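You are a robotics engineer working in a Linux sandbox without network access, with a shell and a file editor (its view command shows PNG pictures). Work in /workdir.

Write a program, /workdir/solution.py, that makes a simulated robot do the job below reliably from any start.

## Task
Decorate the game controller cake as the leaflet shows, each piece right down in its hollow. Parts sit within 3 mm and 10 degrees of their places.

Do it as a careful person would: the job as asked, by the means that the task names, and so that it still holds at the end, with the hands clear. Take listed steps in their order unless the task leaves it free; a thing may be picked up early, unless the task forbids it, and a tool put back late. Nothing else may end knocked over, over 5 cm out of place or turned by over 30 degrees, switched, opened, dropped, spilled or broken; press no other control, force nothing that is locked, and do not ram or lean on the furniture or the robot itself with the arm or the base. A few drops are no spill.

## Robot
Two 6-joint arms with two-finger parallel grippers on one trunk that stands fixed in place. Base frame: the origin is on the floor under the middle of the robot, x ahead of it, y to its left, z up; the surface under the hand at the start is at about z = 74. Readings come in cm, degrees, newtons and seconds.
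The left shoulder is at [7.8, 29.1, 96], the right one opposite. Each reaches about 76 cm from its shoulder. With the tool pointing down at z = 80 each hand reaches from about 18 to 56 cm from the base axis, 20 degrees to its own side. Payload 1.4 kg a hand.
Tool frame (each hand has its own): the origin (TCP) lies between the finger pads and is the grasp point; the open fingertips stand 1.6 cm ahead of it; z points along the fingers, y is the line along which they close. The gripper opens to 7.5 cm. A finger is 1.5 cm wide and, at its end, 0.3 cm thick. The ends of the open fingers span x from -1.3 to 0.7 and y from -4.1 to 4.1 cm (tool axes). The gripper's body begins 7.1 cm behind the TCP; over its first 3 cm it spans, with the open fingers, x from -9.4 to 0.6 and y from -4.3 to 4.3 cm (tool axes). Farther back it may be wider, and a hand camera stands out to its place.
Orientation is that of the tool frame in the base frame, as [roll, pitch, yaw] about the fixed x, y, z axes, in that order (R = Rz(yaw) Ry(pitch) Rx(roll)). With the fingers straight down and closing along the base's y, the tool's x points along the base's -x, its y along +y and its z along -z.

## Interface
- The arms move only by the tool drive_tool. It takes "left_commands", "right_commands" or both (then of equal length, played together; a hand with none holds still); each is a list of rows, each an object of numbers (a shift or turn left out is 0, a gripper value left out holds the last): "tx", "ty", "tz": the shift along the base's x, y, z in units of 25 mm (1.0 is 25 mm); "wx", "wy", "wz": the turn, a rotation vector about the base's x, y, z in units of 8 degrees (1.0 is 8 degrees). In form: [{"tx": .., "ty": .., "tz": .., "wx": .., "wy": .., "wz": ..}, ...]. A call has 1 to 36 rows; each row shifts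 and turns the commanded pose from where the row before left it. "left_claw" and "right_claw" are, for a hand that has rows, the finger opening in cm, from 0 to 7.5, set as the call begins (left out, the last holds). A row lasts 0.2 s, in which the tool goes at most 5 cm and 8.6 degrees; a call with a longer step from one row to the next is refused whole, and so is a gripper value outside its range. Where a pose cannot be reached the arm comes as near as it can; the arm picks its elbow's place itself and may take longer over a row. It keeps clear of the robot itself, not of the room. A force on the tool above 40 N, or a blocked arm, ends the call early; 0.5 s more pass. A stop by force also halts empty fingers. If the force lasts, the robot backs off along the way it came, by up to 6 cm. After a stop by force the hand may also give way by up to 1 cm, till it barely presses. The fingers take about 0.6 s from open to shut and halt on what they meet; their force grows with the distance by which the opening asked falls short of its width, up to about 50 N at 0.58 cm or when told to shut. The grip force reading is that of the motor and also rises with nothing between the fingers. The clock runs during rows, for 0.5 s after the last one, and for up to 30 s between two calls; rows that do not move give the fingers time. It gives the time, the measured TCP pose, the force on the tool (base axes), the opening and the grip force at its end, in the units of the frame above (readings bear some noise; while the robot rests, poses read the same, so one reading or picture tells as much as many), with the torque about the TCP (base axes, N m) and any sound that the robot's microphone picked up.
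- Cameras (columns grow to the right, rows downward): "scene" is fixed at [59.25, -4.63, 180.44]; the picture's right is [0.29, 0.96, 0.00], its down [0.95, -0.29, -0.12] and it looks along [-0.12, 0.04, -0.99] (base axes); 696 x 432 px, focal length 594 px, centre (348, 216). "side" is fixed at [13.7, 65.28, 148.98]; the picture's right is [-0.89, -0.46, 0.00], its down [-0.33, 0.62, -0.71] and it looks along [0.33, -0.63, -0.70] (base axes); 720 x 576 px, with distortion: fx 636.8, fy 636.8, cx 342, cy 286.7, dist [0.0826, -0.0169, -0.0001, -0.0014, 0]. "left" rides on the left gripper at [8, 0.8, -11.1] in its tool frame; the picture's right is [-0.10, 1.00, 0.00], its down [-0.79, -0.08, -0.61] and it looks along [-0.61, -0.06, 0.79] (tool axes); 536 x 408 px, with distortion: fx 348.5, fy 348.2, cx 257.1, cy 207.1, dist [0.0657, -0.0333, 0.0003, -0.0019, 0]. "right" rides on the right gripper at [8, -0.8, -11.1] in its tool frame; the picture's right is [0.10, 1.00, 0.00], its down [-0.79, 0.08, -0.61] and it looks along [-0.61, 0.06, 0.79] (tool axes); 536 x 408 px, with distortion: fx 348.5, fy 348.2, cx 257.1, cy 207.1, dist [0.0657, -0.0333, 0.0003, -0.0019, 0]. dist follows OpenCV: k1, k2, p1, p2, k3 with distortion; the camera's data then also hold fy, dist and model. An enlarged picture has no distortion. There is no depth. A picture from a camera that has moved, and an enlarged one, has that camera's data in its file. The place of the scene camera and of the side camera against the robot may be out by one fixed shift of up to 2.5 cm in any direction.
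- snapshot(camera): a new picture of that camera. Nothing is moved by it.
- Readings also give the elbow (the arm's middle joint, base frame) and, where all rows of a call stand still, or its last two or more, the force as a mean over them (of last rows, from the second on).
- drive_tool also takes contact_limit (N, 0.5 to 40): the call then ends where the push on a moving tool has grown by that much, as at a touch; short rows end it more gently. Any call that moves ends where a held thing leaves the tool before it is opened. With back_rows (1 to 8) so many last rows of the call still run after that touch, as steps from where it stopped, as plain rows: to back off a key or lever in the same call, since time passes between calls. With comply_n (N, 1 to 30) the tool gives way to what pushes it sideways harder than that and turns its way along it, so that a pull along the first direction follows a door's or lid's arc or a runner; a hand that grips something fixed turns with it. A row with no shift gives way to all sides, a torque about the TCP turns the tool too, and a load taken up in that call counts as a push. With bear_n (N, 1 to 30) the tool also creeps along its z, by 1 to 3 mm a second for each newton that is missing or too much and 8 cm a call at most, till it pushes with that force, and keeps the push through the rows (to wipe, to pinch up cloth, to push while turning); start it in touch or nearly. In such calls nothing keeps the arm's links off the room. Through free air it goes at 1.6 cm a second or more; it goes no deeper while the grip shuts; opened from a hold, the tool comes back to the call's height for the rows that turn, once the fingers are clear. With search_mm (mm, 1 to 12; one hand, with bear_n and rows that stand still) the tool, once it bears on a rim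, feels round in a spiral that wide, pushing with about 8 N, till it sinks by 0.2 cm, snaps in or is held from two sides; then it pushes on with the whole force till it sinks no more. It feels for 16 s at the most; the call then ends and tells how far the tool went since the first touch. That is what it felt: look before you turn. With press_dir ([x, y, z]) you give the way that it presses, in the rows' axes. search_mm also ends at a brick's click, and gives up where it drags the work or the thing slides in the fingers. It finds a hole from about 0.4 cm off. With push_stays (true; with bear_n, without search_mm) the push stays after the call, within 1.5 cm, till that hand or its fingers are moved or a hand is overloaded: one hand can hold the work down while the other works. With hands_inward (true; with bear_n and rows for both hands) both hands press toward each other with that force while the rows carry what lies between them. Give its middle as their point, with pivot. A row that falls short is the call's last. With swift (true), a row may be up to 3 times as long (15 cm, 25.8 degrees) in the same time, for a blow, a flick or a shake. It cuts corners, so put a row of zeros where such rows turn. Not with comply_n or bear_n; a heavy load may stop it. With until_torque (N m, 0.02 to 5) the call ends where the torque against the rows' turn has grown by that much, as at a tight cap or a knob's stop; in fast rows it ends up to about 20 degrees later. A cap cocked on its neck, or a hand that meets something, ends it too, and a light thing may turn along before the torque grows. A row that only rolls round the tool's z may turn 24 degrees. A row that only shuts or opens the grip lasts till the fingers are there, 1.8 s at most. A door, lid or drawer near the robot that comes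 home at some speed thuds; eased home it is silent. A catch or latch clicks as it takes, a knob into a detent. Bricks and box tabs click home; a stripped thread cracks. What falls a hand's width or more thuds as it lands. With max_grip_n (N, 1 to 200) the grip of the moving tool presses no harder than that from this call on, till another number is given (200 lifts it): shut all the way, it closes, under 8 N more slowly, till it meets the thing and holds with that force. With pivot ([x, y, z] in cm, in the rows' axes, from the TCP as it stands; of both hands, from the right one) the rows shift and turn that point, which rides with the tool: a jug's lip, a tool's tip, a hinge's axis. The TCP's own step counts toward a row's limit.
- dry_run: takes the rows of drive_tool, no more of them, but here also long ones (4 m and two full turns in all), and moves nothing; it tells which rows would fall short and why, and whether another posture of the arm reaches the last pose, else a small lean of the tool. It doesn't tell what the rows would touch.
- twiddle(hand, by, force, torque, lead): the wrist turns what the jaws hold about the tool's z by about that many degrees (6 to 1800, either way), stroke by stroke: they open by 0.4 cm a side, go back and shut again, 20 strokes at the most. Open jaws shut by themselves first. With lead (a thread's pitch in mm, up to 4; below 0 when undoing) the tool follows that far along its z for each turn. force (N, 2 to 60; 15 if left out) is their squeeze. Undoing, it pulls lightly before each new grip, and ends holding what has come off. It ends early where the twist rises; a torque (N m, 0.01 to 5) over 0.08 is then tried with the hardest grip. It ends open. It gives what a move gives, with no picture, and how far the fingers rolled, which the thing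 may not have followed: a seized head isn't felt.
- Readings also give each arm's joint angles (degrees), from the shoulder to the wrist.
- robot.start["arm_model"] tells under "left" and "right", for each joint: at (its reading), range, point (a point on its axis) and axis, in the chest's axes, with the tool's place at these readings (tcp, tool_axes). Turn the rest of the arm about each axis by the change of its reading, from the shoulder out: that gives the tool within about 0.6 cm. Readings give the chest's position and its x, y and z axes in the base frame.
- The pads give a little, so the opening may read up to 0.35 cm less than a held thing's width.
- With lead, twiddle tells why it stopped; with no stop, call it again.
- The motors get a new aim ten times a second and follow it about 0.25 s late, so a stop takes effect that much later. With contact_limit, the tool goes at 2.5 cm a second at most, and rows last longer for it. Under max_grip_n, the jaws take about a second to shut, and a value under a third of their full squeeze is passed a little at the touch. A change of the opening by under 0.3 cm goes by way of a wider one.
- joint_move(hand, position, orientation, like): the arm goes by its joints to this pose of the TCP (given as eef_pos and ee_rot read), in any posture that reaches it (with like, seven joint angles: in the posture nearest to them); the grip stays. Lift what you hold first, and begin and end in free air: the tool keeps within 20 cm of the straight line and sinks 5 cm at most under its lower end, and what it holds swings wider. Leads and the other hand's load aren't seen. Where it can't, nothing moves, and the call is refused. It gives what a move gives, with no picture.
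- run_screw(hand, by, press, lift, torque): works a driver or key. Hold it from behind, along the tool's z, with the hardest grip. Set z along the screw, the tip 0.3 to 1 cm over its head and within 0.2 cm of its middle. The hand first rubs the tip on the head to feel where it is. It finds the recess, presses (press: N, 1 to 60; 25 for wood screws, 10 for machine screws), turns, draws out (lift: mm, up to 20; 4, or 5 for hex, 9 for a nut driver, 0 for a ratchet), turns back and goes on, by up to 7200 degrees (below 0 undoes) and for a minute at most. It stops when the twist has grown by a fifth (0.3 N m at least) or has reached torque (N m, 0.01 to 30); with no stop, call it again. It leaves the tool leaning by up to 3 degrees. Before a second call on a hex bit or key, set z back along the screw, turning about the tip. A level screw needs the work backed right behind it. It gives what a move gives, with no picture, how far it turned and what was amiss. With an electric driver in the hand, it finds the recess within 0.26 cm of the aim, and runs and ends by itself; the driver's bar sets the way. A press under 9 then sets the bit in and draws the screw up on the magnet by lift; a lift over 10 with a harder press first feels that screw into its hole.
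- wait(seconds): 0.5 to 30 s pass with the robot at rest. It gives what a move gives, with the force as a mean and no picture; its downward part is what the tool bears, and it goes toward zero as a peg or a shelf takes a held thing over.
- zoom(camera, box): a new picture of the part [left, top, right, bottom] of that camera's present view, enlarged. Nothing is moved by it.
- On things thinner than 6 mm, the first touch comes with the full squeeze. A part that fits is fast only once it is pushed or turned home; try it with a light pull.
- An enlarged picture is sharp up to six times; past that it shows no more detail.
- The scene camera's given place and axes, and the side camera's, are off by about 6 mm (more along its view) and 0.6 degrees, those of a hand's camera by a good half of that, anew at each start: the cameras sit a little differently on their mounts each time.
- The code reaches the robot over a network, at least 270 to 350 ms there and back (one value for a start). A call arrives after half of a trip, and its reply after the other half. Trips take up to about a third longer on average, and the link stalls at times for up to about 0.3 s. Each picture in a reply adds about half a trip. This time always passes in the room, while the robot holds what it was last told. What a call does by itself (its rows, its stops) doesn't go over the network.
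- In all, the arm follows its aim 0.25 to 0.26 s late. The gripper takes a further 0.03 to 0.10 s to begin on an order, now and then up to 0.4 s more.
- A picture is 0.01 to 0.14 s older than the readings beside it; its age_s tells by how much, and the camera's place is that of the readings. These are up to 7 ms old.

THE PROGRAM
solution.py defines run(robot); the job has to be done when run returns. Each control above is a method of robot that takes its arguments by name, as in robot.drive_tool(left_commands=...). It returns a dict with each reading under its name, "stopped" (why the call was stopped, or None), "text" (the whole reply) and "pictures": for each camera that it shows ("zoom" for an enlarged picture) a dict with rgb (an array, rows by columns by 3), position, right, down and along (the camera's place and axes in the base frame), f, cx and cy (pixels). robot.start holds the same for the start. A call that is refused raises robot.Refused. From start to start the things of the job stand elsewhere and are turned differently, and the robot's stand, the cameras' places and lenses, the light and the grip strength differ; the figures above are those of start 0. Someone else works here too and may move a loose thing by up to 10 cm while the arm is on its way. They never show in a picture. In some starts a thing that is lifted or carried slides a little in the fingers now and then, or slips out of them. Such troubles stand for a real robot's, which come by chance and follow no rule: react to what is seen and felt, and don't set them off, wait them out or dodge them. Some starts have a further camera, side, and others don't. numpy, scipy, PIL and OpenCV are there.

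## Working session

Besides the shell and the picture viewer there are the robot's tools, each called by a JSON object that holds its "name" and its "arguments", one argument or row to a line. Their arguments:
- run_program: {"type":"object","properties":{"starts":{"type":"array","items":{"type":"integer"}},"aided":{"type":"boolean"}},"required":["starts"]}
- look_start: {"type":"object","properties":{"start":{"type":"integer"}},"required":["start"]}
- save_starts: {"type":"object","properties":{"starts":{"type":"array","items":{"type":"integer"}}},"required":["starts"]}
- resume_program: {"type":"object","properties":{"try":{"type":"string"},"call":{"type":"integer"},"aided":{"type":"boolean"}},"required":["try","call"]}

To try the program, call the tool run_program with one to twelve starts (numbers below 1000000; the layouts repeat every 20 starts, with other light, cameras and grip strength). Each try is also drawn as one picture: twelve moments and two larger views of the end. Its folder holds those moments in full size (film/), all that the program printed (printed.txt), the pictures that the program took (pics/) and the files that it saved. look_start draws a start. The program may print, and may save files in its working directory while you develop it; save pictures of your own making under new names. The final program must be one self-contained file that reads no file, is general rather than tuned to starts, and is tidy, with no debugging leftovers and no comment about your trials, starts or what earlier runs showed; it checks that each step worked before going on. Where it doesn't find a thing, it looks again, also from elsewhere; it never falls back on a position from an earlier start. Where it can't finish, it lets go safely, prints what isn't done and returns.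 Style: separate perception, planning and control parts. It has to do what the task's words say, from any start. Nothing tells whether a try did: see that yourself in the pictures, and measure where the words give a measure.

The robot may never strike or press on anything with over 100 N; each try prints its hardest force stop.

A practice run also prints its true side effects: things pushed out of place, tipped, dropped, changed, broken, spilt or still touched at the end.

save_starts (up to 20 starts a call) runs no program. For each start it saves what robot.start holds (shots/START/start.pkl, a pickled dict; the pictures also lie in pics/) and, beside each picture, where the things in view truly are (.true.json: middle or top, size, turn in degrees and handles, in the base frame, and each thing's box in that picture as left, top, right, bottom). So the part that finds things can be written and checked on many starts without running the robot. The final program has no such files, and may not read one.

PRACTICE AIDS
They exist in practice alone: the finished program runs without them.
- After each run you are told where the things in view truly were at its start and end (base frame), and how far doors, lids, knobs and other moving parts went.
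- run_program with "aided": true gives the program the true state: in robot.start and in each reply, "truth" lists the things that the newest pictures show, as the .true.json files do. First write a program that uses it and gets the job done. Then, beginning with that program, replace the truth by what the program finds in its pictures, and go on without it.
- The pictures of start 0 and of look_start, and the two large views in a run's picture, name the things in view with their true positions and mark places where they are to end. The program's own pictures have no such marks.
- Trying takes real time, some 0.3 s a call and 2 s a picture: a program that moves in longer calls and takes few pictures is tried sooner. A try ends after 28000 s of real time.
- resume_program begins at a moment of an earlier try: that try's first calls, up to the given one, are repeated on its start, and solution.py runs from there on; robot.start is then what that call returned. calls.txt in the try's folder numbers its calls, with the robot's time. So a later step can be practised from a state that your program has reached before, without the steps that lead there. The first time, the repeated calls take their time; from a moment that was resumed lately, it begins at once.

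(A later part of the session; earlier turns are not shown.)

```bash
cd /workdir; cat src/c_vision.py src/d_calibration.py
```

```text
# =====================================================================================================================
# Perception, first part: pictures, colours, and fitting shapes to edges.
# =====================================================================================================================

# Mean and spread of log(red / green), log(blue / green) and log(brightness), all relative to the table's wood.
COLOURS = {
    "wood": ((0.0, 0.0, 0.0), (0.05, 0.07, 0.35)),
    "tan": ((0.05, -0.22, -0.25), (0.06, 0.08, 0.4)),
    "purple": ((0.06, 0.87, -0.15), (0.07, 0.14, 0.45)),
    "teal": ((-0.42, 0.39, -0.1), (0.07, 0.08, 0.4)),
    "blue": ((-0.65, 0.72, -0.5), (0.1, 0.1, 0.4)),
    "white": ((-0.13, 0.26, 0.05), (0.06, 0.08, 0.38)),
    "black": ((-0.16, 0.36, -1.15), (0.07, 0.09, 0.3)),
    "brown": ((0.13, 0.14, -0.85), (0.1, 0.08, 0.3)),
    "pink": ((0.42, 0.53, -0.1), (0.12, 0.1, 0.4)),
    "red": ((1.0, 0.32, -0.6), (0.17, 0.14, 0.4)),
    "orange": ((0.52, -0.62, -0.4), (0.13, 0.22, 0.4)),
    "yellow": ((0.01, -0.85, -0.2), (0.1, 0.22, 0.4)),
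    "green": ((-0.72, -0.38, -0.6), (0.16, 0.2, 0.4)),
}
WOOD_TINT = np.array([0.18, -0.39])
SHEEN = {"brown": "white black pink"}  # what a glossy colour may look like at its outline, where it mirrors things


def sampled(image, pixels):
    """The image at fractional pixels, given as an array of rows by columns by two."""
    pixels = np.clip(pixels, -1e3, 1e4).astype(np.float32)
    return cv2.remap(image, pixels[..., 0], pixels[..., 1], cv2.INTER_LINEAR, borderMode=cv2.BORDER_REPLICATE)


def blurred(image, sigma):
    return cv2.GaussianBlur(image.astype(np.float32), (0, 0), sigma)


def disc(radius):
    return cv2.getStructuringElement(cv2.MORPH_ELLIPSE, (2 * int(round(radius)) + 1,) * 2)


def fill(canvas, corners, value=1):
    cv2.fillPoly(canvas, [np.int32(np.clip(corners, -5e3, 5e3) * 8)], value, shift=3)


def hull(points):
    """Indices of the corners of the convex hull of 2-d points, counterclockwise with y up."""
    return cv2.convexHull(np.float32(points), returnPoints=False)[:, 0]


class View:
    """A picture without distortion, with the place of its camera and what the own gripper covers of it."""

    def __init__(self, picture, body, posture, opening, other_arm=()):
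        self.image = picture["rgb"].astype(np.float32)
        self.focal, self.centre = picture["f"], np.array([picture["cx"], picture["cy"]]) - 0.5
        self.size = np.array(self.image.shape[1::-1])
        self.body, self.posture, self.opening, self.other_arm = body, posture, opening, other_arm
        self.update()

    def update(self):
        """Takes up what is now known of the arm and its camera."""
        self.tool = self.body.tool(self.posture)
        self.pose = self.tool @ self.body.mount
        self.gripper = self.mask([carry(self.tool, part) for part in gripper_parts(self.opening)[:-1]], 0.06)
        self.covered = self.gripper | self.mask(self.other_arm, 0.15)
        self.tint = self.body.tint
        self.__dict__.pop("shares", None)

    def move(self, matrix):
        """Corrects the place of the camera, and of the tool that it rides on."""
        self.pose, self.tool = matrix @ self.pose, matrix @ self.tool

    def project(self, points):
        inner = (points - self.pose[:3, 3]) @ self.pose[:3, :3]
        return inner[..., :2] / np.maximum(inner[..., 2:], 0.5) * self.focal + self.centre

    def rays(self, pixels):
        flat = (np.asarray(pixels) - self.centre) / self.focal
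        return unit(np.concatenate([flat, np.ones_like(flat[..., :1])], -1) @ self.pose[:3, :3].T)

    def on_level(self, pixels, height):
        rays = self.rays(pixels)
        return self.pose[:3, 3] + rays * (height - self.pose[2, 3]) / np.minimum(rays[..., 2:], -0.02)

    def scale(self, point):
        """Pixels to the cm at a point."""
        return self.focal / np.maximum((point - self.pose[:3, 3]) @ self.pose[:3, 2], 3)

    def shows(self, pixels, hidden):
        inside = np.all((pixels >= 1) & (pixels <= self.size - 2), -1)
        whole = np.clip(np.rint(pixels), 0, self.size - 1).astype(int)
        return inside & ~hidden[whole[..., 1], whole[..., 0]]

    def mask(self, parts, margin=0.0):
        canvas = np.zeros(self.size[::-1], np.uint8)
        for part in parts:
            if np.all((part - self.pose[:3, 3]) @ self.pose[:3, 2] < 1):
                continue
            pixels = self.project(part)
            corners = np.clip(pixels[hull(pixels)], -5e3, 5e3)
            fill(canvas, corners)
            width = int(2 * margin * self.scale(part.mean(0)))
            if width:
                cv2.polylines(canvas, [np.int32(corners)], True, 1, min(width, 200))
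        return canvas > 0

    def features(self):
        smooth = blurred(self.image, 1.0) + 6
        light = smooth.mean(-1)
        usual = np.clip(np.percentile(light[~self.gripper | self.gripper.all()], 60), 60, 150)
        logs = np.log(smooth)
        return np.stack([logs[..., 0] - logs[..., 1] - self.tint[0], logs[..., 2] - logs[..., 1] - self.tint[1],
                         np.log(light / usual)], -1).astype(np.float32)

    @cached_property
    def shares(self):
        """For each colour, how likely each pixel is to have it, from 0 to 255."""
        features, odds = self.features(), {}
        for name, (mean, spread) in COLOURS.items():
            distance = (((features - np.float32(mean)) / np.float32(spread)) ** 2).sum(-1)
            odds[name] = (1 + distance / 6) ** -4.5 / np.float32(np.prod(spread) ** 0.5)
        total = sum(odds.values())
        return {name: np.uint8(255 * (odd / total) + 0.5) for name, odd in odds.items()}

    def share(self, names):
        """How likely each pixel is to have one of the colours, from 0 to 1."""
        return sum(np.float32(self.shares[name]) for name in names.split()) / 255

    def wood_tint(self):
        return self.tint + np.median(self.features()[(self.share("wood") > 0.5) & ~self.gripper, :2], 0)


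@dataclass
class Edges:
    """Points of a model, in its own frame, and where along their normals a picture shows them."""

    view: View
    points: np.ndarray
    pixels: np.ndarray
    normals: np.ndarray
    found: np.ndarray  # between 0 and 1

    def misses(self, place):
        return np.sum((self.view.project(carry(place, self.points)) - self.pixels) * self.normals, 1)

    def slopes(self, place):
        """How each miss changes with a nudge of the place."""
        view, points = self.view, carry(place, self.points)
        inner = (points - view.pose[:3, 3]) @ view.pose[:3, :3]
        depth = -np.sum(self.normals * inner[:, :2], 1) / inner[:, 2]
        push = view.focal / inner[:, 2:] * np.c_[self.normals, depth] @ view.pose[:3, :3].T
        return np.c_[push, np.cross(points - place[:3, 3], push)]

    def support(self, place, tolerance=1.5):
        return self.found * np.exp(-0.5 * (self.misses(place) / tolerance) ** 2)


def spreads(shift, turning):
    """Six spreads of a pose, from one or three of its position and one or three of its orientation."""
    return np.r_[shift * np.ones(3), turning * np.ones(3)]


def firmness(shift, turning, axes=np.eye(3)):
    """Information matrix of a pose that is known to these spreads along and about the given axes."""
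    both = np.kron(np.eye(2), axes)
    return both @ np.diag(spreads(shift, turning) ** -2) @ both.T


def settle(place, edges, tolerance, prior, firm, drifts, drift_firms):
    """Robust least squares: the place that fits the edges and the prior, where each view may be shifted a little.

    Returns the place and the views' shifts.
    """
    for _ in range(3):
        normal = block_diag(firm, *drift_firms)
        pull = normal @ np.r_[difference(place, prior), np.ravel(drifts)]
        for index, (edge, drift) in enumerate(zip(edges, drifts)):
            misses, slopes = edge.misses(shifted(place, drift)), edge.slopes(shifted(place, drift))
            weights = edge.found / (1 + (misses / tolerance) ** 2) ** 2 / tolerance ** 2 / 3
            rows = np.zeros((len(misses), len(pull)))
            rows[:, :6], rows[:, 6 + 3 * index:9 + 3 * index] = slopes, slopes[:, :3]
            normal += rows.T @ (rows * weights[:, None])
            pull += rows.T @ (weights * misses)
        step = -np.linalg.solve(normal, pull)
        place, drifts = nudged(place, step[:6]), drifts + step[6:].reshape(-1, 3)
    return place, drifts


def along_border(corners, pixels, spacing):
    """Evenly spaced points on a closed polygon, and its normals there in the picture, which point out of it."""
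    sides = np.roll(pixels, -1, 0) - pixels
    lengths = np.linalg.norm(sides, axis=1)
    ends = np.cumsum(lengths)
    at = np.linspace(0, ends[-1], int(np.clip(ends[-1] / spacing, 16, 160)), endpoint=False)
    side = np.minimum(np.searchsorted(ends, at, "right"), len(ends) - 1)
    part = 1 - (ends[side] - at) / np.maximum(lengths[side], 1e-9)
    sense = np.sign(np.sum(pixels[:, 0] * sides[:, 1] - pixels[:, 1] * sides[:, 0]))
    points = corners[side] + part[:, None] * (np.roll(corners, -1, 0) - corners)[side]
    return points, sense * unit(sides[side, ::-1] * [1, -1])


def best_peaks(strength, score, offsets):
    """In each row, the offset of the peak of `strength` that scores best, to a part of a pixel, and that score."""
    peaks = (strength[:, 1:-1] >= strength[:, :-2]) & (strength[:, 1:-1] > strength[:, 2:])
    scores = score[:, 1:-1] * peaks
    rows, best = np.arange(len(score)), scores.argmax(1) + 1
    before, at, after = (strength[rows, best + k] for k in (-1, 0, 1))
    part = np.clip(0.5 * (before - after) / np.minimum(before - 2 * at + after, -1e-6), -0.5, 0.5)
    return offsets[best] + part, scores.max(1)


def best_shift(image, pixels, normals, reach):
    """The shift in the picture that lays a border on the steepest outward fall of the image."""
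    step = max(1.0, reach / 12)
    smooth = blurred(image, 0.8 * step)
    shifts = np.stack(np.meshgrid(*[np.arange(-reach, reach + 0.1, step)] * 2), -1).reshape(-1, 1, 2)
    across = (step + 1) * normals
    fall = (sampled(smooth, pixels + shifts - across) - sampled(smooth, pixels + shifts + across)).sum(1)
    return shifts[np.argmax(fall * (1 - 0.1 * np.sum(shifts[:, 0] ** 2, 1) / reach ** 2)), 0]


def slid(view, place, shift):
    """The place moved across the view so that its picture shifts by so many pixels."""
    return shifted(place, view.pose[:3, :2] @ shift / view.scale(place[:3, 3]))


def silhouette(view, shape, place):
    """Points of the shape on its outline in the view, their normals in the picture, and the part of each."""
    polygons = []
    for part in shape.parts:
        pixels = view.project(carry(place, part))
        corners = hull(pixels)
        polygons.append((part[corners], pixels[corners]))
    found = []
    for index, (corners, pixels) in enumerate(polygons):
        points, normals = along_border(corners, pixels, 3)
        keep = np.ones(len(points), bool)
        for _, other in polygons[:index] + polygons[index + 1:]:
            outward = unit((np.roll(other, -1, 0) - other)[:, ::-1] * [1, -1])
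            keep &= (view.project(carry(place, points)) @ outward.T - np.sum(other * outward, 1)).max(1) > 1
        found.append((points[keep], normals[keep], np.full(keep.sum(), index)))
    return [np.concatenate(column) for column in zip(*found)]


@dataclass
class Sight:
    """A view of a thing: what is hidden in it, how far its camera may be off, and the level that it is sunk to."""

    view: View
    hidden: np.ndarray
    doubt: float = 0.001
    depth_doubt: float = 0.0
    floor: float = -np.inf

    def firmness(self, point):
        along = self.depth_doubt * unit(point - self.view.pose[:3, 3])
        return np.linalg.inv(self.doubt ** 2 * np.eye(3) + np.outer(along, along))


def outline_edges(sight, thing, place, reach):
    """Edges near the thing's outline that have its colour inside and, unless the background shares it, another outside."""
    view, hidden = sight.view, sight.hidden
    points, normals, parts = silhouette(view, thing.shape, place)
    pixels = view.project(carry(place, points))
    keep = view.shows(pixels, hidden) & view.shows(pixels + 3 * normals, hidden) & (carry(place, points)[:, 2] > sight.floor)
    if not keep.any():
        return Edges(view, points[keep], pixels[keep], normals[keep], np.zeros(0))
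    points, normals, parts, pixels = points[keep], normals[keep], parts[keep], pixels[keep]
    offsets = np.arange(-int(reach) - 6, int(reach) + 7.0)
    grid = pixels[:, None] + offsets[:, None] * normals[:, None]
    colour = sampled(view.image, grid)
    strength = np.linalg.norm(ndimage.gaussian_filter1d(colour, 1.2, 1, order=1), axis=2)
    beyond = pixels[:, None] + view.scale(place[:3, 3]) * np.array([0.6, 0.9, 1.2])[:, None] * normals[:, None]
    shares = [view.share(names) + 0.6 * view.share(SHEEN.get(names, "")) for names in thing.colours]
    own, behind = (np.array([sampled(share, at) for share in shares])[parts, np.arange(len(parts))] for at in (grid, beyond))
    own, behind = ndimage.uniform_filter1d(own, 3, 1), np.median(behind, 1, keepdims=True)
    contrast = strength / (strength + 0.02 * colour.mean(-1) + 0.3)
    score = contrast * (0.15 + np.roll(own, 3, 1)) * (1.1 - np.roll(own, -4, 1) * (1 - 0.55 * behind))
    score *= view.shows(grid, hidden) * (np.abs(offsets) <= reach) * (1 - 0.4 * (offsets / reach) ** 2)
    offset, best = best_peaks(strength, score, offsets)
    return Edges(view, points, pixels + offset[:, None] * normals, normals, np.clip((best - 0.08) / 0.3, 0, 1))


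@dataclass
class Fit:
    place: np.ndarray
    support: float  # the part of the visible outline that lies on edges
    seen: int  # points of the outline that are visible
    drifts: np.ndarray = None  # for each sight, how far from the place it shows the thing
    supports: list = None  # for each sight


def fit_thing(thing, start, sights, firm, reach=0.4, prior=None, drifts=None):
    """Moves a thing from `start` till its outline lies on the edges in all the sights."""
    place, drifts = start, np.zeros((len(sights), 3)) if drifts is None else drifts
    scales = [sight.view.scale(start[:3, 3]) for sight in sights]
    for part in (1, 1, 0.5, 0.25, 0.12, 0):
        reaches = [max(3.0, part * reach * scale) for scale in scales]
        edges = [outline_edges(sight, thing, shifted(place, drift), pixels)
                 for sight, drift, pixels in zip(sights, drifts, reaches)]
        place, drifts = settle(place, edges, max(reaches) / 2.5, start if prior is None else prior, firm, drifts,
                               [sight.firmness(start[:3, 3]) for sight in sights])
    supports = [edge.support(shifted(place, drift)) for edge, drift in zip(edges, drifts)]
    seen = sum(map(len, supports))
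    return Fit(place, sum(map(np.sum, supports)) / (seen + 5), seen, drifts, [row.sum() / (len(row) + 5) for row in supports])


def rim_edges(view, cake, hidden, reach):
    """Edges near the visible rims of the hollows at which the blue rises to that of the icing."""
    borders = [along_border(rim, view.project(carry(cake, rim)), 2.5) for rim in map(Hollow.rim_points, HOLLOWS)]
    points, normals = (np.concatenate(column) for column in zip(*borders))
    pixels = view.project(carry(cake, points))
    keep = view.shows(pixels, hidden) & view.shows(pixels + 3 * normals, hidden) & view.shows(pixels - 3 * normals, hidden)
    points, pixels, normals = points[keep], pixels[keep], normals[keep]
    if not keep.any():
        return Edges(view, points, pixels, normals, np.zeros(0))
    offsets = np.arange(-int(reach) - 5, int(reach) + 6.0)
    grid = pixels[:, None] + offsets[:, None] * normals[:, None]
    blue = sampled(view.image, grid)[..., 2]
    rise = ndimage.gaussian_filter1d(blue, 1.0, 1, order=1)
    icing = np.percentile(blue[:, -3], 70)
    bright = np.clip(4 * np.roll(blue, -4, 1) / icing - 2.4, 0, 1) * np.roll(sampled(view.share("purple"), grid), -4, 1)
    score = np.maximum(rise, 0) / (np.abs(rise) + 0.02 * icing) * bright
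    score *= view.shows(grid, hidden) * (np.abs(offsets) <= reach) * (1 - 0.3 * (offsets / reach) ** 2)
    offset, best = best_peaks(rise, score, offsets)
    return Edges(view, points, pixels + offset[:, None] * normals, normals, np.clip((best - 0.2) / 0.3, 0, 1))


def cake_edges(view, cake, hidden, seated, reach):
    """Edges near the rims and, more sparsely, near the seated pieces, each given with its sight and its pose on the cake."""
    rims = rim_edges(view, cake, hidden, reach)
    rows = [(rims.points, rims.pixels, rims.normals, rims.found)]
    for piece, sight, seat in seated:
        edges = outline_edges(sight, piece, cake @ seat, reach)
        rows.append([column[::4] for column in (carry(seat, edges.points), edges.pixels, edges.normals, edges.found)])
    return Edges(view, *map(np.concatenate, zip(*rows)))


def icing_share(view):
    """How likely each pixel is to show the cake's lit top."""
    blue, purple = blurred(view.image[..., 2], 0.7), view.share("purple")
    if (purple > 0.5).sum() < 50:
        return 0 * purple
    return purple * np.clip(4 * blue / np.percentile(blue[purple > 0.5], 70) - 2.4, 0, 1)


def fit_cake(view, start, hidden, firm, reach, seated=()):
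    """Fits the cake, which is expected within `reach` cm of `start`, by its rims and any pieces that sit in it.

    Returns the fit and the information matrix that the edges give it.
    """
    edges = cake_edges(view, start, hidden, seated, 2.5)
    if len(edges.points) < 12:
        return Fit(start, 0.0, 0), np.zeros((6, 6))
    points = carry(start, edges.points)
    scale = view.scale(points.mean(0))
    cake = slid(view, start, best_shift(-icing_share(view), view.project(points), edges.normals, reach * scale))
    for part in (1, 1, 0.6, 0.35, 0.2, 0):
        pixels = max(2.5, part * min(reach / 2, 0.8) * scale)
        edges = cake_edges(view, cake, hidden, seated, pixels)
        cake, _ = settle(cake, [edges], pixels / 2.5, start, firm, np.zeros((1, 3)), [1e6 * np.eye(3)])
    support, slopes = edges.support(cake, 1.2), edges.slopes(cake)
    return Fit(cake, support.sum() / (len(support) + 5), len(support)), slopes.T @ (slopes * support[:, None]) / 3

# =====================================================================================================================
# Perception, second part: where the cake is, and where the hands and their cameras truly are.
# =====================================================================================================================


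def camera_pose(picture):
    left, _, right = np.linalg.svd(np.c_[picture["right"], picture["down"], picture["along"]])
    return pose(left @ right, picture["position"])


def read_pose(readings, side):
    rotation = Rotation.from_euler("xyz", readings[side + "_ee_rot"], degrees=True)
    return pose(rotation.as_matrix(), readings[side + "_eef_pos"])


class Body:
    """What is known of one arm and its camera beyond their readings.

    A posture is the six angles as read, followed by the side (-1 to 1) to which each joint's slack is taken up.
    The errors are six joint offsets, the slack of swing and roll, the sag of the three pitch joints, a shift of the
    arm's base, and a shift and turn of the tool.
    """

    SPREAD = np.r_[[2.5 * DEG] * 6, [0.1 * DEG] * 2, [0.4 * DEG] * 3, [0.3] * 3, [0.1] * 3, [0.3 * DEG] * 3]
    USUAL = np.r_[[0] * 6, 0.17 * DEG, 0.13 * DEG, [0] * 12]

    def __init__(self, side, start):
        self.kinematics = Kinematics(start["arm_model"][side], np.array(start["chest position"]))
        self.given_mount = inverse(read_pose(start, side)) @ camera_pose(start["pictures"][side])
        self.mount, self.tint, self.errors = self.given_mount, WOOD_TINT, self.USUAL

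    @staticmethod
    def offsets(angles, errors):
        levers = np.sin(np.cumsum(angles[..., 1:4], -1))
        sag = errors[8:11] * (np.cumsum(levers[..., ::-1], -1)[..., ::-1] - [1.8, 1.4, 0.5])
        return errors[:6] + np.concatenate([0 * sag[..., :1], sag, 0 * sag[..., :2]], -1)

    def slack(self, errors=None):
        errors = self.errors if errors is None else errors
        return np.r_[errors[6], 0, 0, 0, 0, errors[7]]

    def tool(self, posture, errors=None):
        """The tool's true pose at a posture, or at bare angles."""
        errors = self.errors if errors is None else errors
        angles = posture[..., :6] + self.offsets(posture[..., :6], errors)
        if posture.shape[-1] > 6:
            angles = angles - posture[..., 6:] * self.slack(errors)
        return shifted(self.kinematics.forward(angles), errors[11:14]) @ pose(turn(errors[17:]), errors[14:17])

    def angles(self, tool):
        """The angles at which the tool truly has this pose."""
        errors = self.errors
        angles = self.kinematics.solve(shifted(tool @ inverse(pose(turn(errors[17:]), errors[14:17])), -errors[11:14]))
        return angles - self.offsets(angles - self.offsets(angles - errors[:6], errors), errors)

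    def fit_mount(self, view):
        """Finds the camera's place on the gripper from the outline of the open fingers. Returns the support."""
        fingers = Thing("fingers", Shape(finger_parts(view.opening)[:4]), ("black brown white",) * 4)
        hidden = view.mask([carry(view.tool, part) for part in gripper_parts(view.opening)[4:-1]], 0.6)
        firm = firmness(0.5, 0.3 * DEG)
        starts = [shifted(view.tool, view.pose[:3, 1:3] @ way) for way in itertools.product((-0.5, 0, 0.5), repeat=2)]
        fit = max((fit_thing(fingers, start, [Sight(view, hidden)], firm, 0.4, view.tool) for start in starts),
                  key=lambda fit: fit.support)
        if fit.support > 0.5:
            self.mount = inverse(fit.place) @ view.pose
        return fit.support


def find_cake(view, level, hidden):
    """Searches a whole view for the cake, whose top is at about this level. Returns its fit and information."""
    cell, corner = 0.4, np.array([10, -70])
    plan = corner + cell * np.stack(np.meshgrid(np.arange(200), np.arange(350)), -1)
    pixels = view.project(np.dstack([plan, np.full(plan.shape[:2], level)]))
    icing = np.float32((sampled(icing_share(view), pixels) - 0.4) * view.shows(pixels, hidden))
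    matches = []
    for rotation in yaws(60):
        top = np.zeros((101, 101), np.uint8)
        fill(top, (CAKE_TOP @ rotation.T)[:, :2] / cell + 50)
        pattern = np.float32(1.5 * top - 0.5 * cv2.dilate(top, disc(4)))
        for hollow in HOLLOWS:
            fill(pattern, (hollow.rim_points() @ rotation.T)[:, :2] / cell + 50, -4)
        scores = cv2.filter2D(icing, -1, pattern, borderType=cv2.BORDER_CONSTANT)
        matches.append((scores.max(), pose(rotation, np.r_[plan.reshape(-1, 2)[scores.argmax()], level])))
    matches.sort(key=lambda match: -match[0])
    starts = [shifted(place, way * (place[:3, 3] - view.pose[:3, 3])) for _, place in matches[:4] for way in (-0.06, 0, 0.06)]
    return max((fit_cake(view, start, hidden, firmness(3, 4 * DEG), 2) for start in starts),
               key=lambda found: found[0].support ** 2 * found[0].seen)


def sightings(views, cake):
    """The views that show the cake well, each with its fit and the information of that. Its rough pose may be given."""
    for view in views:
        view.update()
        fit, information = (find_cake(view, TABLE_LEVEL + CAKE_HEIGHT, view.covered) if cake is None else
                            fit_cake(view, cake, view.covered, firmness(1, 1.5 * DEG), 2))
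        if fit.support > 0.55 and fit.seen > 60:
            yield view, fit, information


def shows_cake_again(view, before):
    """Whether a view shows the cake where an earlier fit from the same place had it."""
    after, _ = fit_cake(view, before.place, view.covered, firmness(0.5, 1 * DEG), 1.2)
    old, new = (view.project(carry(fit.place, [(*hollow.place, 0) for hollow in HOLLOWS])) for fit in (before, after))
    return after.support > 0.6 * before.support and np.linalg.norm(new - old, axis=1).max() < 0.6 * view.scale(before.place[:3, 3])


def calibrate(bodies, seen_cakes, cake):
    """Adjusts the errors of the arms, and the cake's level pose, to all sightings of the cake. Returns that pose.

    Each is given as a view, the cake's pose in its camera's frame, and the information matrix of that in outer axes.
    """
    floor = np.linalg.inv(firmness(0.07, 0.12 * DEG))
    groups = []
    for body in bodies:
        own = [sighting for sighting in seen_cakes if sighting[0].body is body]
        spreads = [np.linalg.inv(information + firmness(5, 10 * DEG)) + floor for _, _, information in own]
        groups.append((np.array([view.posture for view, _, _ in own]), np.array([seen for _, seen, _ in own]),
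                       np.array([np.linalg.inv(np.linalg.cholesky(spread)) for spread in spreads])))

    def unpack(values):
        errors = Body.USUAL + values[4:].reshape(len(bodies), -1) * Body.SPREAD
        return pose(about(2, np.arctan2(cake[1, 0], cake[0, 0]) + values[3] * DEG), cake[:3, 3] + values[:3]), errors

    def residuals(values):
        place, errors = unpack(values)
        rows = [values[4:], values[:4] / 50]
        for body, own_errors, (postures, seen, whitening) in zip(bodies, errors, groups):
            if len(postures):
                places = body.tool(postures, own_errors) @ body.mount @ seen
                misses = np.c_[places[:, :3, 3] - place[:3, 3], turn_vector(places[:, :3, :3] @ place[:3, :3].T)]
                rows.append((whitening @ misses[..., None]).ravel())
        return np.concatenate(rows)

    values = least_squares(residuals, np.zeros(4 + len(bodies) * len(Body.SPREAD)), loss="soft_l1", f_scale=2).x
    place, errors = unpack(values)
    for body, own_errors in zip(bodies, errors):
        body.errors = own_errors
    return place
```

```bash
cd /workdir; cat src/e_scene.py
```

```text
# =====================================================================================================================
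# Perception, third part: the table, what stands on it, and where the pieces lie.
# =====================================================================================================================

CELL, PLAN_CORNER = 0.25, np.array([5.0, -80.0])
PLAN = PLAN_CORNER + CELL * np.stack(np.meshgrid(np.arange(340), np.arange(640)), -1)  # rows along y, columns along x


def cells(points):
    """Index into a plan for points."""
    index = np.clip(np.rint((np.nan_to_num(points[..., :2]) - PLAN_CORNER) / CELL), 0, np.array(PLAN.shape[1::-1]) - 1)
    return index[..., 1].astype(int), index[..., 0].astype(int)


def at_level(level):
    return np.dstack([PLAN, level + np.zeros(PLAN.shape[:2])])


def footprint(points, convex=True):
    canvas = np.zeros(PLAN.shape[:2], np.uint8)
    fill(canvas, ((points[hull(points[:, :2])] if convex else points)[:, :2] - PLAN_CORNER) / CELL)
    return canvas > 0


def distances_from(region):
    return cv2.distanceTransform(np.uint8(~region), cv2.DIST_L2, 5) * CELL


def grown(region, margin):
    """A region of the plan with a margin added, or taken off where that is negative."""
    return distances_from(region) <= margin if margin > 0 else distances_from(~region) > -margin


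def patches(region):
    """The connected patches of a region, largest first."""
    count, labels, stats, _ = cv2.connectedComponentsWithStats(np.uint8(region))
    return (labels == label for label in 1 + np.argsort(-stats[1:count, cv2.CC_STAT_AREA]))


def clipped(points, normal, limit):
    """Points whose hull is the part of the given hull that lies short of a plane."""
    depth = points @ normal - limit
    near, far = depth <= 0, depth > 0
    part = depth[near, None] / (depth[near, None] - depth[far])
    return np.r_[points[near], (points[near, None] + part[..., None] * (points[far] - points[near, None])).reshape(-1, 3)]


class Scene:
    """The cake, the boards, the room's bounds and the pieces, as last seen."""

    def __init__(self, cake, views):
        self.cake, self.table = cake, cake[2, 3] - CAKE_HEIGHT
        self.pieces, self.filled = [], {}  # the latter has, for each hollow that is done, its piece
        self.furnish(views)
        self.find_bounds(views)

    def furnish(self, views):
        self.boards, self.holders = [], []
        self.find_boards(views)
        self.find_holders(views)

    def votes(self, views, colours, level):
        """For each view, the share of the colours at each cell of the plan; NaN where it doesn't show the cell."""
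        found = []
        for view in views:
            pixels = view.project(at_level(level))
            shown = view.shows(pixels, view.covered | view.mask([carry(self.cake, CAKE_BODY)]))
            found.append(np.where(shown, sampled(view.share(colours), pixels), np.nan))
        return np.array(found)

    def fit_box(self, views, shape, colours, start):
        box, middle = Thing("box", shape, (colours,), start), start[:3, 3]
        sights = [Sight(view, self.hidden(view, middle, middle[2]), 0.15) for view in views
                  if view.shows(view.project(middle), view.covered)]
        if sights:
            box.pose = fit_thing(box, start, sights, firmness([0.5, 0.5, 0.02], np.array([0.02, 0.02, 3]) * DEG), 0.7).place
        return box

    def find_boards(self, views):
        teal = np.nansum(self.votes(views, "teal", self.table + BOARD.size[2]) - 0.5, 0) > 0
        for patch in itertools.islice(patches(grown(grown(teal, -0.6), 0.6)), 4):
            middle, sides, angle = cv2.minAreaRect(np.float32(PLAN[patch]))
            if min(sides) > 10 and max(sides) < 25:
                flush = pose(position=(BOARD.size[1] - np.tile(sides[::-1], 2))[:, None] / 2 * EY)  # the rest of it may be covered
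                starts = pose(about(2, angle * DEG) @ yaws(4), np.r_[middle, self.table + BOARD.size[2] / 2]) @ flush
                start = max(starts, key=lambda start: teal[footprint(carry(start, BOARD.points))].sum())
                self.boards.append(self.fit_box(views, BOARD, "teal", start))

    def find_holders(self, views):
        white = np.nansum(self.votes(views, "white", self.table + BOARD.size[2] + HOLDER.size[2]) - 0.5, 0) > 0
        for board in self.boards:
            starts = board.pose @ pose(yaws(4)) @ HOLDER_ON_BOARD
            covers = [white[footprint(carry(start, HOLDER.points))].mean() for start in starts]
            if max(covers) > 0.45:
                self.holders.append(self.fit_box(views, HOLDER, "white", starts[np.argmax(covers)]))

    def find_bounds(self, views):
        """Finds the table that is seen to be open, and that which may be.

        Whatever is beyond it is taken to rise: steeply ahead, where the leaflet leans.
        """
        votes = self.votes(views, "wood tan teal brown orange pink green yellow red", self.table)
        clear = grown(footprint(carry(self.cake, TRAY)), 0.7) | (np.nan_to_num(votes).max(0) > 0.6)
        for board in self.boards:
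            clear |= footprint(board.parts()[0])
        clear = next(patches(grown(grown(clear, -0.7), 0.7)))
        clear = ndimage.binary_fill_holes(grown(grown(clear, 1.5), -1.5))
        known = clear | grown(grown(~clear & np.isfinite(votes).any(0), -1), 1)
        self.open = grown(clear, -0.5)
        clear = clear[tuple(ndimage.distance_transform_edt(~known, return_distances=False, return_indices=True))]
        clear |= (PLAN[..., 0] < 25) & (np.abs(PLAN[..., 1]) < 45)
        self.field = grown(clear, -0.5) & (PLAN[..., 0] > BEAM[:, 0].max() + 1) & (PLAN[..., 0] < 82) & (np.abs(PLAN[..., 1]) < 75)
        behind = PLAN[..., 0] - np.maximum.accumulate(np.where(clear, PLAN[..., 0], -100), 1)
        self.bounds = np.float32(self.table + np.minimum(1.5 * behind, 100))

    def fixtures(self):
        """Convex parts of what isn't to be moved."""
        return [carry(self.cake, CAKE_BODY), carry(self.cake, TRAY)] + [box.parts()[0] for box in self.boards + self.holders]

    def ground(self):
        """Heights of all but the pieces."""
        heights, top = self.bounds.copy(), footprint(carry(self.cake, CAKE_TOP), False)
        layers = [(footprint(part), part[:, 2].max()) for part in self.fixtures()[1:] + [BEAM]]
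        layers += [(grown(top, 1.2), self.table + 2.2), (grown(top, 0.4), self.cake[2, 3])]
        for region, height in layers:
            heights[region] = np.maximum(heights[region], height)
        return heights

    def floors(self):
        """Heights to which a piece can sink, where the holders and the cake count as hollow."""
        heights = self.ground()
        for holder in self.holders:
            heights[grown(footprint(holder.parts()[0]), 0.3)] = holder.parts()[0][:, 2].min()
        for hollow in HOLLOWS:
            heights[footprint(carry(self.cake, hollow.rim_points()))] = self.cake[2, 3] - hollow.depth
        return heights

    def heights(self, without=None):
        heights = self.ground()
        for part in (part for piece in self.pieces if piece is not without for part in piece.parts()):
            region = footprint(part)
            heights[region] = np.maximum(heights[region], part[:, 2].max())
        return heights

    def sunk_below(self, floor):
        """The level below which a piece on this floor may be hidden in a hollow."""
        return floor + 0.15 if floor > self.cake[2, 3] - 0.1 else -np.inf

    def overlooked(self, view):
        """The cells of the plan on which the view would show a piece."""
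        ground = self.ground()
        pixels, cake = view.project(at_level(ground)), view.mask([carry(self.cake, CAKE_BODY)], 0.5)
        return grown(view.shows(pixels, view.covered) & (view.shows(pixels, cake) | (ground > self.cake[2, 3] - 1)), -1.5)

    def hidden(self, view, point, floor, without=None, other_arm=True):
        """What covers, in a view, a thing that stands at this point on this level."""
        away = unit((point - view.pose[:3, 3]) * [1, 1, 0])
        parts = self.fixtures() + [part for piece in self.pieces if piece is not without for part in piece.parts()]
        parts = [clipped(part, away, point @ away) for part in parts if part[:, 2].max() > floor + 0.5]
        return (view.covered if other_arm else view.gripper) | view.mask([part for part in parts if len(part) > 2], 0.1)

    def sight(self, view, piece, floor, doubt=0.001, depth_doubt=0.0):
        """A sight of a piece that lies at its pose on this floor."""
        return Sight(view, self.hidden(view, piece.pose[:3, 3], floor, piece), doubt, depth_doubt, self.sunk_below(floor))

    def sightline(self, view, pixels, lift):
        """Where the rays through pixels first come within `lift` of the ground."""
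        levels = self.table + np.array([CAKE_HEIGHT, BOARD.size[2] + HOLDER.size[2], BOARD.size[2], TRAY_HEIGHT, 0])
        ground, points = self.ground(), view.on_level(pixels, levels[-1] + lift)
        for level in levels[-2::-1]:
            higher = view.on_level(pixels, level + lift)
            points = np.where((np.abs(ground[cells(higher)] - level) < 0.05)[:, None], higher, points)
        return points

    def lookalikes(self, view, name):
        """Where a view shows what is known and may be taken for the named piece."""
        known = view.mask([part for piece in self.pieces if piece.sure and piece.name == name for part in piece.parts()], 0.2)
        if name in ("bar", "cross"):
            known |= view.mask([carry(self.cake, TRAY)], 0.2) & ~view.mask([carry(self.cake, CAKE_TOP)])
            known |= view.mask([holder.parts()[0] for holder in self.holders], 0.2)
        return known

    def blotches(self, view, name, scale):
        """Middles, areas and lengths, in pixels, of what has the named piece's colour and isn't known to be something else."""
        region = np.uint8((view.share(PIECES[name][1][0]) > 0.5) & ~view.covered & ~self.lookalikes(view, name))
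        _, _, stats, middles = cv2.connectedComponentsWithStats(cv2.morphologyEx(region, cv2.MORPH_OPEN, disc(0.3 * scale)))
        return middles[1:], stats[1:, cv2.CC_STAT_AREA], stats[1:, 2:4].max(1)

    def spot(self, view, name):
        """Places at which the view shows something like the named piece, each with a score from 0 to 1."""
        shape = PIECES[name][0]
        middles, areas, lengths = self.blotches(view, name, view.scale(view.on_level(view.size / 2, self.table)))
        if not len(middles):
            return []
        places = self.sightline(view, middles, shape.size[2] / 2 + shape.parts[0][:, 2].mean())
        scales = view.scale(places)
        scores = np.exp(-np.log(areas / scales ** 2 / shape.area()) ** 2 / 0.6)
        scores *= self.field[cells(places)] * (lengths / scales < 2 * shape.radius + 2.5)
        return [(place, score) for place, score in zip(places, scores) if score > 0.08]

    def pick_out(self, view, name, near, reach):
        """The pixel of what looks most like the named piece within `reach` of a place; None if nothing does."""
        scale = view.scale(near)
        middles, areas, _ = self.blotches(view, name, scale)
        misses = np.linalg.norm(middles - view.project(near), axis=1) / scale
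        costs = np.log(areas / scale ** 2 / PIECES[name][0].area()) ** 2 + (misses / reach) ** 2 + 100 * (misses > reach)
        return middles[np.argmin(costs)] if len(costs) and costs.min() < 4 else None

    def candidates(self, views, name):
        """Places where the views agree that the named piece may be, the likeliest first."""
        spots, found = [spot for view in views for spot in self.spot(view, name)], []
        while spots:
            places, scores = (np.array(column) for column in zip(*spots))
            near = np.linalg.norm(places[:, None, :2] - places[:, :2], axis=2) < 2.2
            group = near[np.argmax(near @ scores)]
            found.append((np.average(places[group], 0, scores[group]), scores[group].sum()))
            spots = [spot for spot, taken in zip(spots, group) if not taken]
        return found


def raising(axis):
    """The shortest turn that makes an axis point up."""
    way = np.cross(axis, EZ)
    return turn((unit(way) if way.any() else EX) * angle_between(axis, EZ))


def apart(shape, first, second):
    """The angle between orientations of a shape, where those that look the same count as one."""
    if shape.round:
        return angle_between(first[..., 2], second[..., 2])
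    traces = np.einsum("...ij,sij->...s", np.swapaxes(first, -1, -2) @ second, shape.alike)
    return np.arccos(np.clip((traces.max(-1) - 1) / 2, -1, 1))


def distinct(shape, rotations, angle):
    """Indices of those orientations that differ from all that were kept before them."""
    kept = []
    for index, rotation in enumerate(rotations):
        if not kept or apart(shape, rotations[kept], rotation).min() > angle:
            kept.append(index)
    return kept


@cache
def attitudes(shape):
    """Orientations in which a piece may lie, and those in which it may lean."""
    resting = np.concatenate([yaws(24) @ raising(rest) for rest in shape.rests])
    leaning = turn(24 * DEG * yaws(6)[:, :, 0])[:, None] @ resting
    rotations = np.r_[resting, leaning.reshape(-1, 3, 3)]
    return (resting[distinct(shape, resting, 10 * DEG)],
            rotations[[index for index in distinct(shape, rotations, 21 * DEG) if index >= len(resting)]])


def nearest_rest(shape, rotation):
    """The resting orientation nearest to this one, its number among the shape's rests, and the angle to it."""
    if shape.round:
        level = unit(rotation[2] * [1, 1, 0] + 1e-9 * EX)
        ups = np.array([[rest[0] * level + rest[2] * EZ] for rest in shape.rests])
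    else:
        ups = np.array([shape.alike @ rest for rest in shape.rests])
    rest, which = np.unravel_index(np.argmax(ups @ rotation[2]), ups.shape[:2])
    return raising(rotation @ ups[rest, which]) @ rotation, rest, angle_between(ups[rest, which], rotation[2])


class Patch:
    """The surroundings of a piece in a view, shrunk, for trying many poses of it quickly."""

    DETAIL = 14  # pixels to the cm

    def __init__(self, view, hidden, thing, place, reach):
        self.view, self.thing, self.middle, self.shrink = view, thing, view.project(place), self.DETAIL / view.scale(place)
        self.inner, self.outer = (int(self.DETAIL * (1.25 * thing.shape.radius + extra)) for extra in (0, reach))
        steps = np.arange(-self.outer, self.outer + 1) / self.shrink
        grid = self.middle + np.stack(np.meshgrid(steps, steps), -1)
        shares = {name: view.share(name) + 0.5 * (name == "tan") * view.share("wood") for name in thing.colours}
        self.gains = {name: np.float32((sampled(share, grid) - 0.5) * view.shows(grid, hidden) - 0.02) for name, share in shares.items()}

    def match(self, place):
        """How well the shape, turned as at this place, covers its colours at best, and the pixel of its middle there."""
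        middle, scores = self.view.project(place[:3, 3]), 0
        canvas = np.full((2 * self.inner + 1,) * 2, -1, np.int8)
        for part, name in zip(self.thing.shape.parts[::-1], self.thing.colours[::-1]):
            pixels = (self.view.project(carry(place, part)) - middle) * self.shrink + self.inner
            fill(canvas, pixels[hull(pixels)], list(self.gains).index(name))
        for index, gain in enumerate(self.gains.values()):
            scores = scores + cv2.matchTemplate(gain, np.float32(canvas == index), cv2.TM_CCORR)
        _, score, _, corner = cv2.minMaxLoc(scores)
        return score / self.DETAIL ** 2, self.middle + (np.array(corner) + self.inner - self.outer) / self.shrink


def meeting_point(views, pixels, guess):
    """The point nearest to the rays through one pixel of each view, and to the guess where they leave it open."""
    across = [np.eye(3) - np.outer(ray, ray) for ray in map(View.rays, views, pixels)]
    pull = np.diag([1e-4, 1e-4, 0.004])
    return np.linalg.solve(sum(across) + pull, sum(a @ view.pose[:3, 3] for a, view in zip(across, views)) + pull @ guess)


class Footing:
    """Judges whether a piece could stay at a pose."""

    def __init__(self, scene):
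        self.ground = scene.ground()
        self.high, self.low = cv2.dilate(self.ground, disc(0.5 / CELL)), cv2.erode(scene.floors(), disc(0.5 / CELL))

    def oddness(self, shape, place):
        """From 0 to about 0.4: how far it floats or is sunk in, and how far it leans with nothing to lean on."""
        points = carry(place, shape.points)
        high, low = self.high[cells(points)], self.low[cells(points)]
        adrift = max((points[:, 2] - high).min(), (low - points[:, 2]).max())
        leaning = min(nearest_rest(shape, place[:3, :3])[2] / (20 * DEG), 1)
        return np.clip(0.3 * (adrift - 0.35), 0, 0.3) + leaning * (0.04 if high.max() - low.min() > 0.5 else 0.12)


def locate(scene, thing, views, near, reach):
    """Finds how a piece lies within `reach` of a place, from close views; the first of them counts as exact.

    Returns the fit, and whether it is clear that the piece lies in no other way.
    """
    shape, footing = thing.shape, Footing(scene)
    floor = footing.ground[cells(near)]
    sights = [Sight(view, scene.hidden(view, near, floor, thing), 0.001 if view is views[0] else 0.12, 0, scene.sunk_below(floor))
              for view in views]
    around = [Patch(sight.view, sight.hidden | scene.lookalikes(sight.view, thing.name), thing, near, reach) for sight in sights]

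    def guess(rotation):
        scores, pixels = zip(*(patch.match(pose(rotation, near)) for patch in around))
        place = pose(rotation, meeting_point(views, pixels, np.r_[near[:2], floor + shape.drop(rotation)]))
        shown = np.array([slid(view, place, pixel - view.project(place[:3, 3]))[:3, 3] for view, pixel in zip(views, pixels)])
        score = sum(scores) / len(views) - np.sum((shown - place[:3, 3]) ** 2) - 2 * footing.oddness(shape, place)
        return score, pose(rotation, shown[0]), shown - shown[0]

    def merit(fit):
        return fit.support - footing.oddness(shape, fit.place) - 0.2 * np.sum(fit.drifts ** 2) / len(views)

    fits = []
    for rotations in attitudes(shape):
        _, places, drifts = map(np.array, zip(*sorted(map(guess, rotations), key=lambda guessed: -guessed[0])[:30]))
        fits += [fit_thing(thing, places[index], sights, firmness(1, 12 * DEG), drifts=drifts[index])
                 for index in distinct(shape, places[:, :3, :3], 28 * DEG)[:4]]
    best = max(fits, key=merit)
    gaps = apart(shape, np.array([fit.place[:3, :3] for fit in fits]), best.place[:3, :3])
    clear = all(merit(fit) < merit(best) - 0.04 for fit, gap in zip(fits, gaps) if 25 * DEG < gap < 155 * DEG)
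    if shape is BUTTON:
        evidence = sum(dome_evidence(sight, shifted(best.place, drift)) for sight, drift in zip(sights, best.drifts))
        best, clear = best if evidence > 0 else replace(best, place=best.place @ pose(OVER)), clear and abs(evidence) > 0.4
    return lay_down(thing, best, sights, footing.ground), clear


def dome_evidence(sight, place):
    """From -1 to 1: whether a button's dome is at the end where this pose has it. Only its flat end has a crisp edge."""
    view, (radius, _, end) = sight.view, BUTTON.points[0]
    toward = unit(carry(inverse(place), [view.pose[:3, 3]])[0])
    bearings = np.arctan2(toward[1], toward[0]) + np.linspace(-1.4, 1.4, 42)
    rim = view.project(carry(place, about(2, bearings) @ [radius, 0, -end * np.sign(toward[2])]))
    across = unit(np.gradient(rim, axis=0)[:, ::-1] * [1, -1]) * view.scale(place[:3, 3])
    grid = (rim[:, None] + np.linspace(-0.4, 0.4, 41)[:, None] * across[:, None]).reshape(6, 7, 41, 2)
    shown = view.shows(grid[:, :, 15:26], sight.hidden).all((1, 2))
    if abs(toward[2]) < 0.35 or shown.sum() < 3 or view.scale(place[:3, 3]) < 25:
        return 0.0
    light = np.array([np.log(sampled(view.image.mean(-1) + 6, stretch)).mean(0) for stretch in grid[shown]])
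    fine, coarse = (ndimage.gaussian_filter1d(light, sigma, 1, order=1) for sigma in (1, 2.5))
    crispness = np.median(np.abs(fine - coarse)[:, 15:26].max(1))
    return np.sign(toward[2]) * np.clip(np.log(0.011 / crispness), -1, 1)


def lay_down(thing, fit, sights, ground):
    """The fit set level on the ground under it, if the sights bear that out; else the fit as it is."""
    rotation, _, tilt = nearest_rest(thing.shape, fit.place[:3, :3])
    place = pose(rotation, fit.place[:3, 3])
    floors = np.unique(ground[footprint(carry(place, thing.shape.points))])
    gaps = place[2, 3] - thing.shape.drop(rotation) - floors
    if tilt > 12 * DEG or not len(gaps):
        return fit
    gap = gaps[np.argmin(np.abs(gaps))]
    firm = firmness([1, 1, 0.07 if abs(gap) < 0.45 else 1], np.array([0.2, 0.2, 10]) * DEG)
    level = fit_thing(thing, place, sights, firm, 0.25, shifted(place, -gap * EZ), fit.drifts)
    return level if level.support > fit.support - 0.1 else fit


def refit(thing, start, sights, firm, reach, turn_axis):
    """Fits a thing that is expected at a pose, but may have shifted by up to `reach` and turned a little about an axis."""
    fit = fit_thing(thing, start, sights, firm)
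    if min(fit.supports) > 0.7:
        return fit
    around, fits = [Patch(sight.view, sight.hidden, thing, start[:3, 3], reach) for sight in sights], [fit]
    for angle in (0, -15, 15):
        place = nudged(start, np.r_[0, 0, 0, angle * DEG * turn_axis])
        pixels = [patch.match(place)[1] for patch in around]
        place[:3, 3] = meeting_point([sight.view for sight in sights], pixels, start[:3, 3])
        fits.append(fit_thing(thing, place, sights, firm, prior=pose(start[:3, :3], place[:3, 3])))
    best = max(fits, key=lambda fit: fit.support)
    return best if best.support > fit.support + 0.04 else fit


class Anchor:
    """Sets the views of one camera right by the cake, for as long as that camera moves little."""

    UNKNOWN = 0.35

    def __init__(self, scene):
        self.scene, self.move, self.doubt = scene, np.eye(4), self.UNKNOWN  # the move corrects what the arm reads

    def set_right(self, view):
        scene, level = self.scene, self.scene.cake[2, 3]
        view.move(self.move)
        parts = [clipped(part, -EZ, -level) for piece in scene.pieces for part in piece.parts() if part[:, 2].max() > level]
        hidden = view.mask(parts, 0.22) | view.covered
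        seated = [(piece, scene.sight(view, piece, level), inverse(scene.cake) @ piece.pose) for piece in scene.filled.values()
                  if piece.shape is not STICK and view.shows(view.project(piece.pose[:3, 3]), view.covered)]
        fit, _ = fit_cake(view, scene.cake, hidden, firmness(self.doubt + 0.08, 0.5 * DEG), 0.2, seated)
        if fit.support < 0.75 or self.doubt == self.UNKNOWN:
            wide, _ = fit_cake(view, scene.cake, hidden, firmness(0.5, 0.7 * DEG), 1.2, seated)
            if wide.support > fit.support + 0.08 and wide.support * wide.seen > max(fit.support * fit.seen + 8, 25):
                fit = wide
        if fit.support > 0.45 and fit.support * fit.seen > 18:
            step = scene.cake @ inverse(fit.place)
            view.move(step)
            self.move, self.doubt = step @ self.move, 0.01
        else:
            self.doubt = min(self.doubt + 0.05, self.UNKNOWN)
        return view


def lies_at(shape, place, seat, tolerance):
    return np.linalg.norm(place[:3, 3] - seat[:3, 3]) < tolerance and apart(shape, place[:3, :3], seat[:3, :3]) < 8 * DEG


def seated_pose(scene, piece, hollow, views):
    """The pose at which views, each with its doubt, show a piece right down in its hollow; None if they don't."""
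    sights = [scene.sight(view, piece, scene.cake[2, 3], doubt, 0.2) for view, doubt in views]
    fit = fit_thing(piece, piece.pose, sights, firmness(0.3, 4 * DEG), 0.3)
    seat = scene.cake @ hollow.seat()
    if fit.support < 0.5 or not lies_at(piece.shape, fit.place, seat, 0.27):
        return None
    return shifted(seat, np.clip(fit.place[:3, 3] - seat[:3, 3], -0.07, 0.07) * [1, 1, 0])
```

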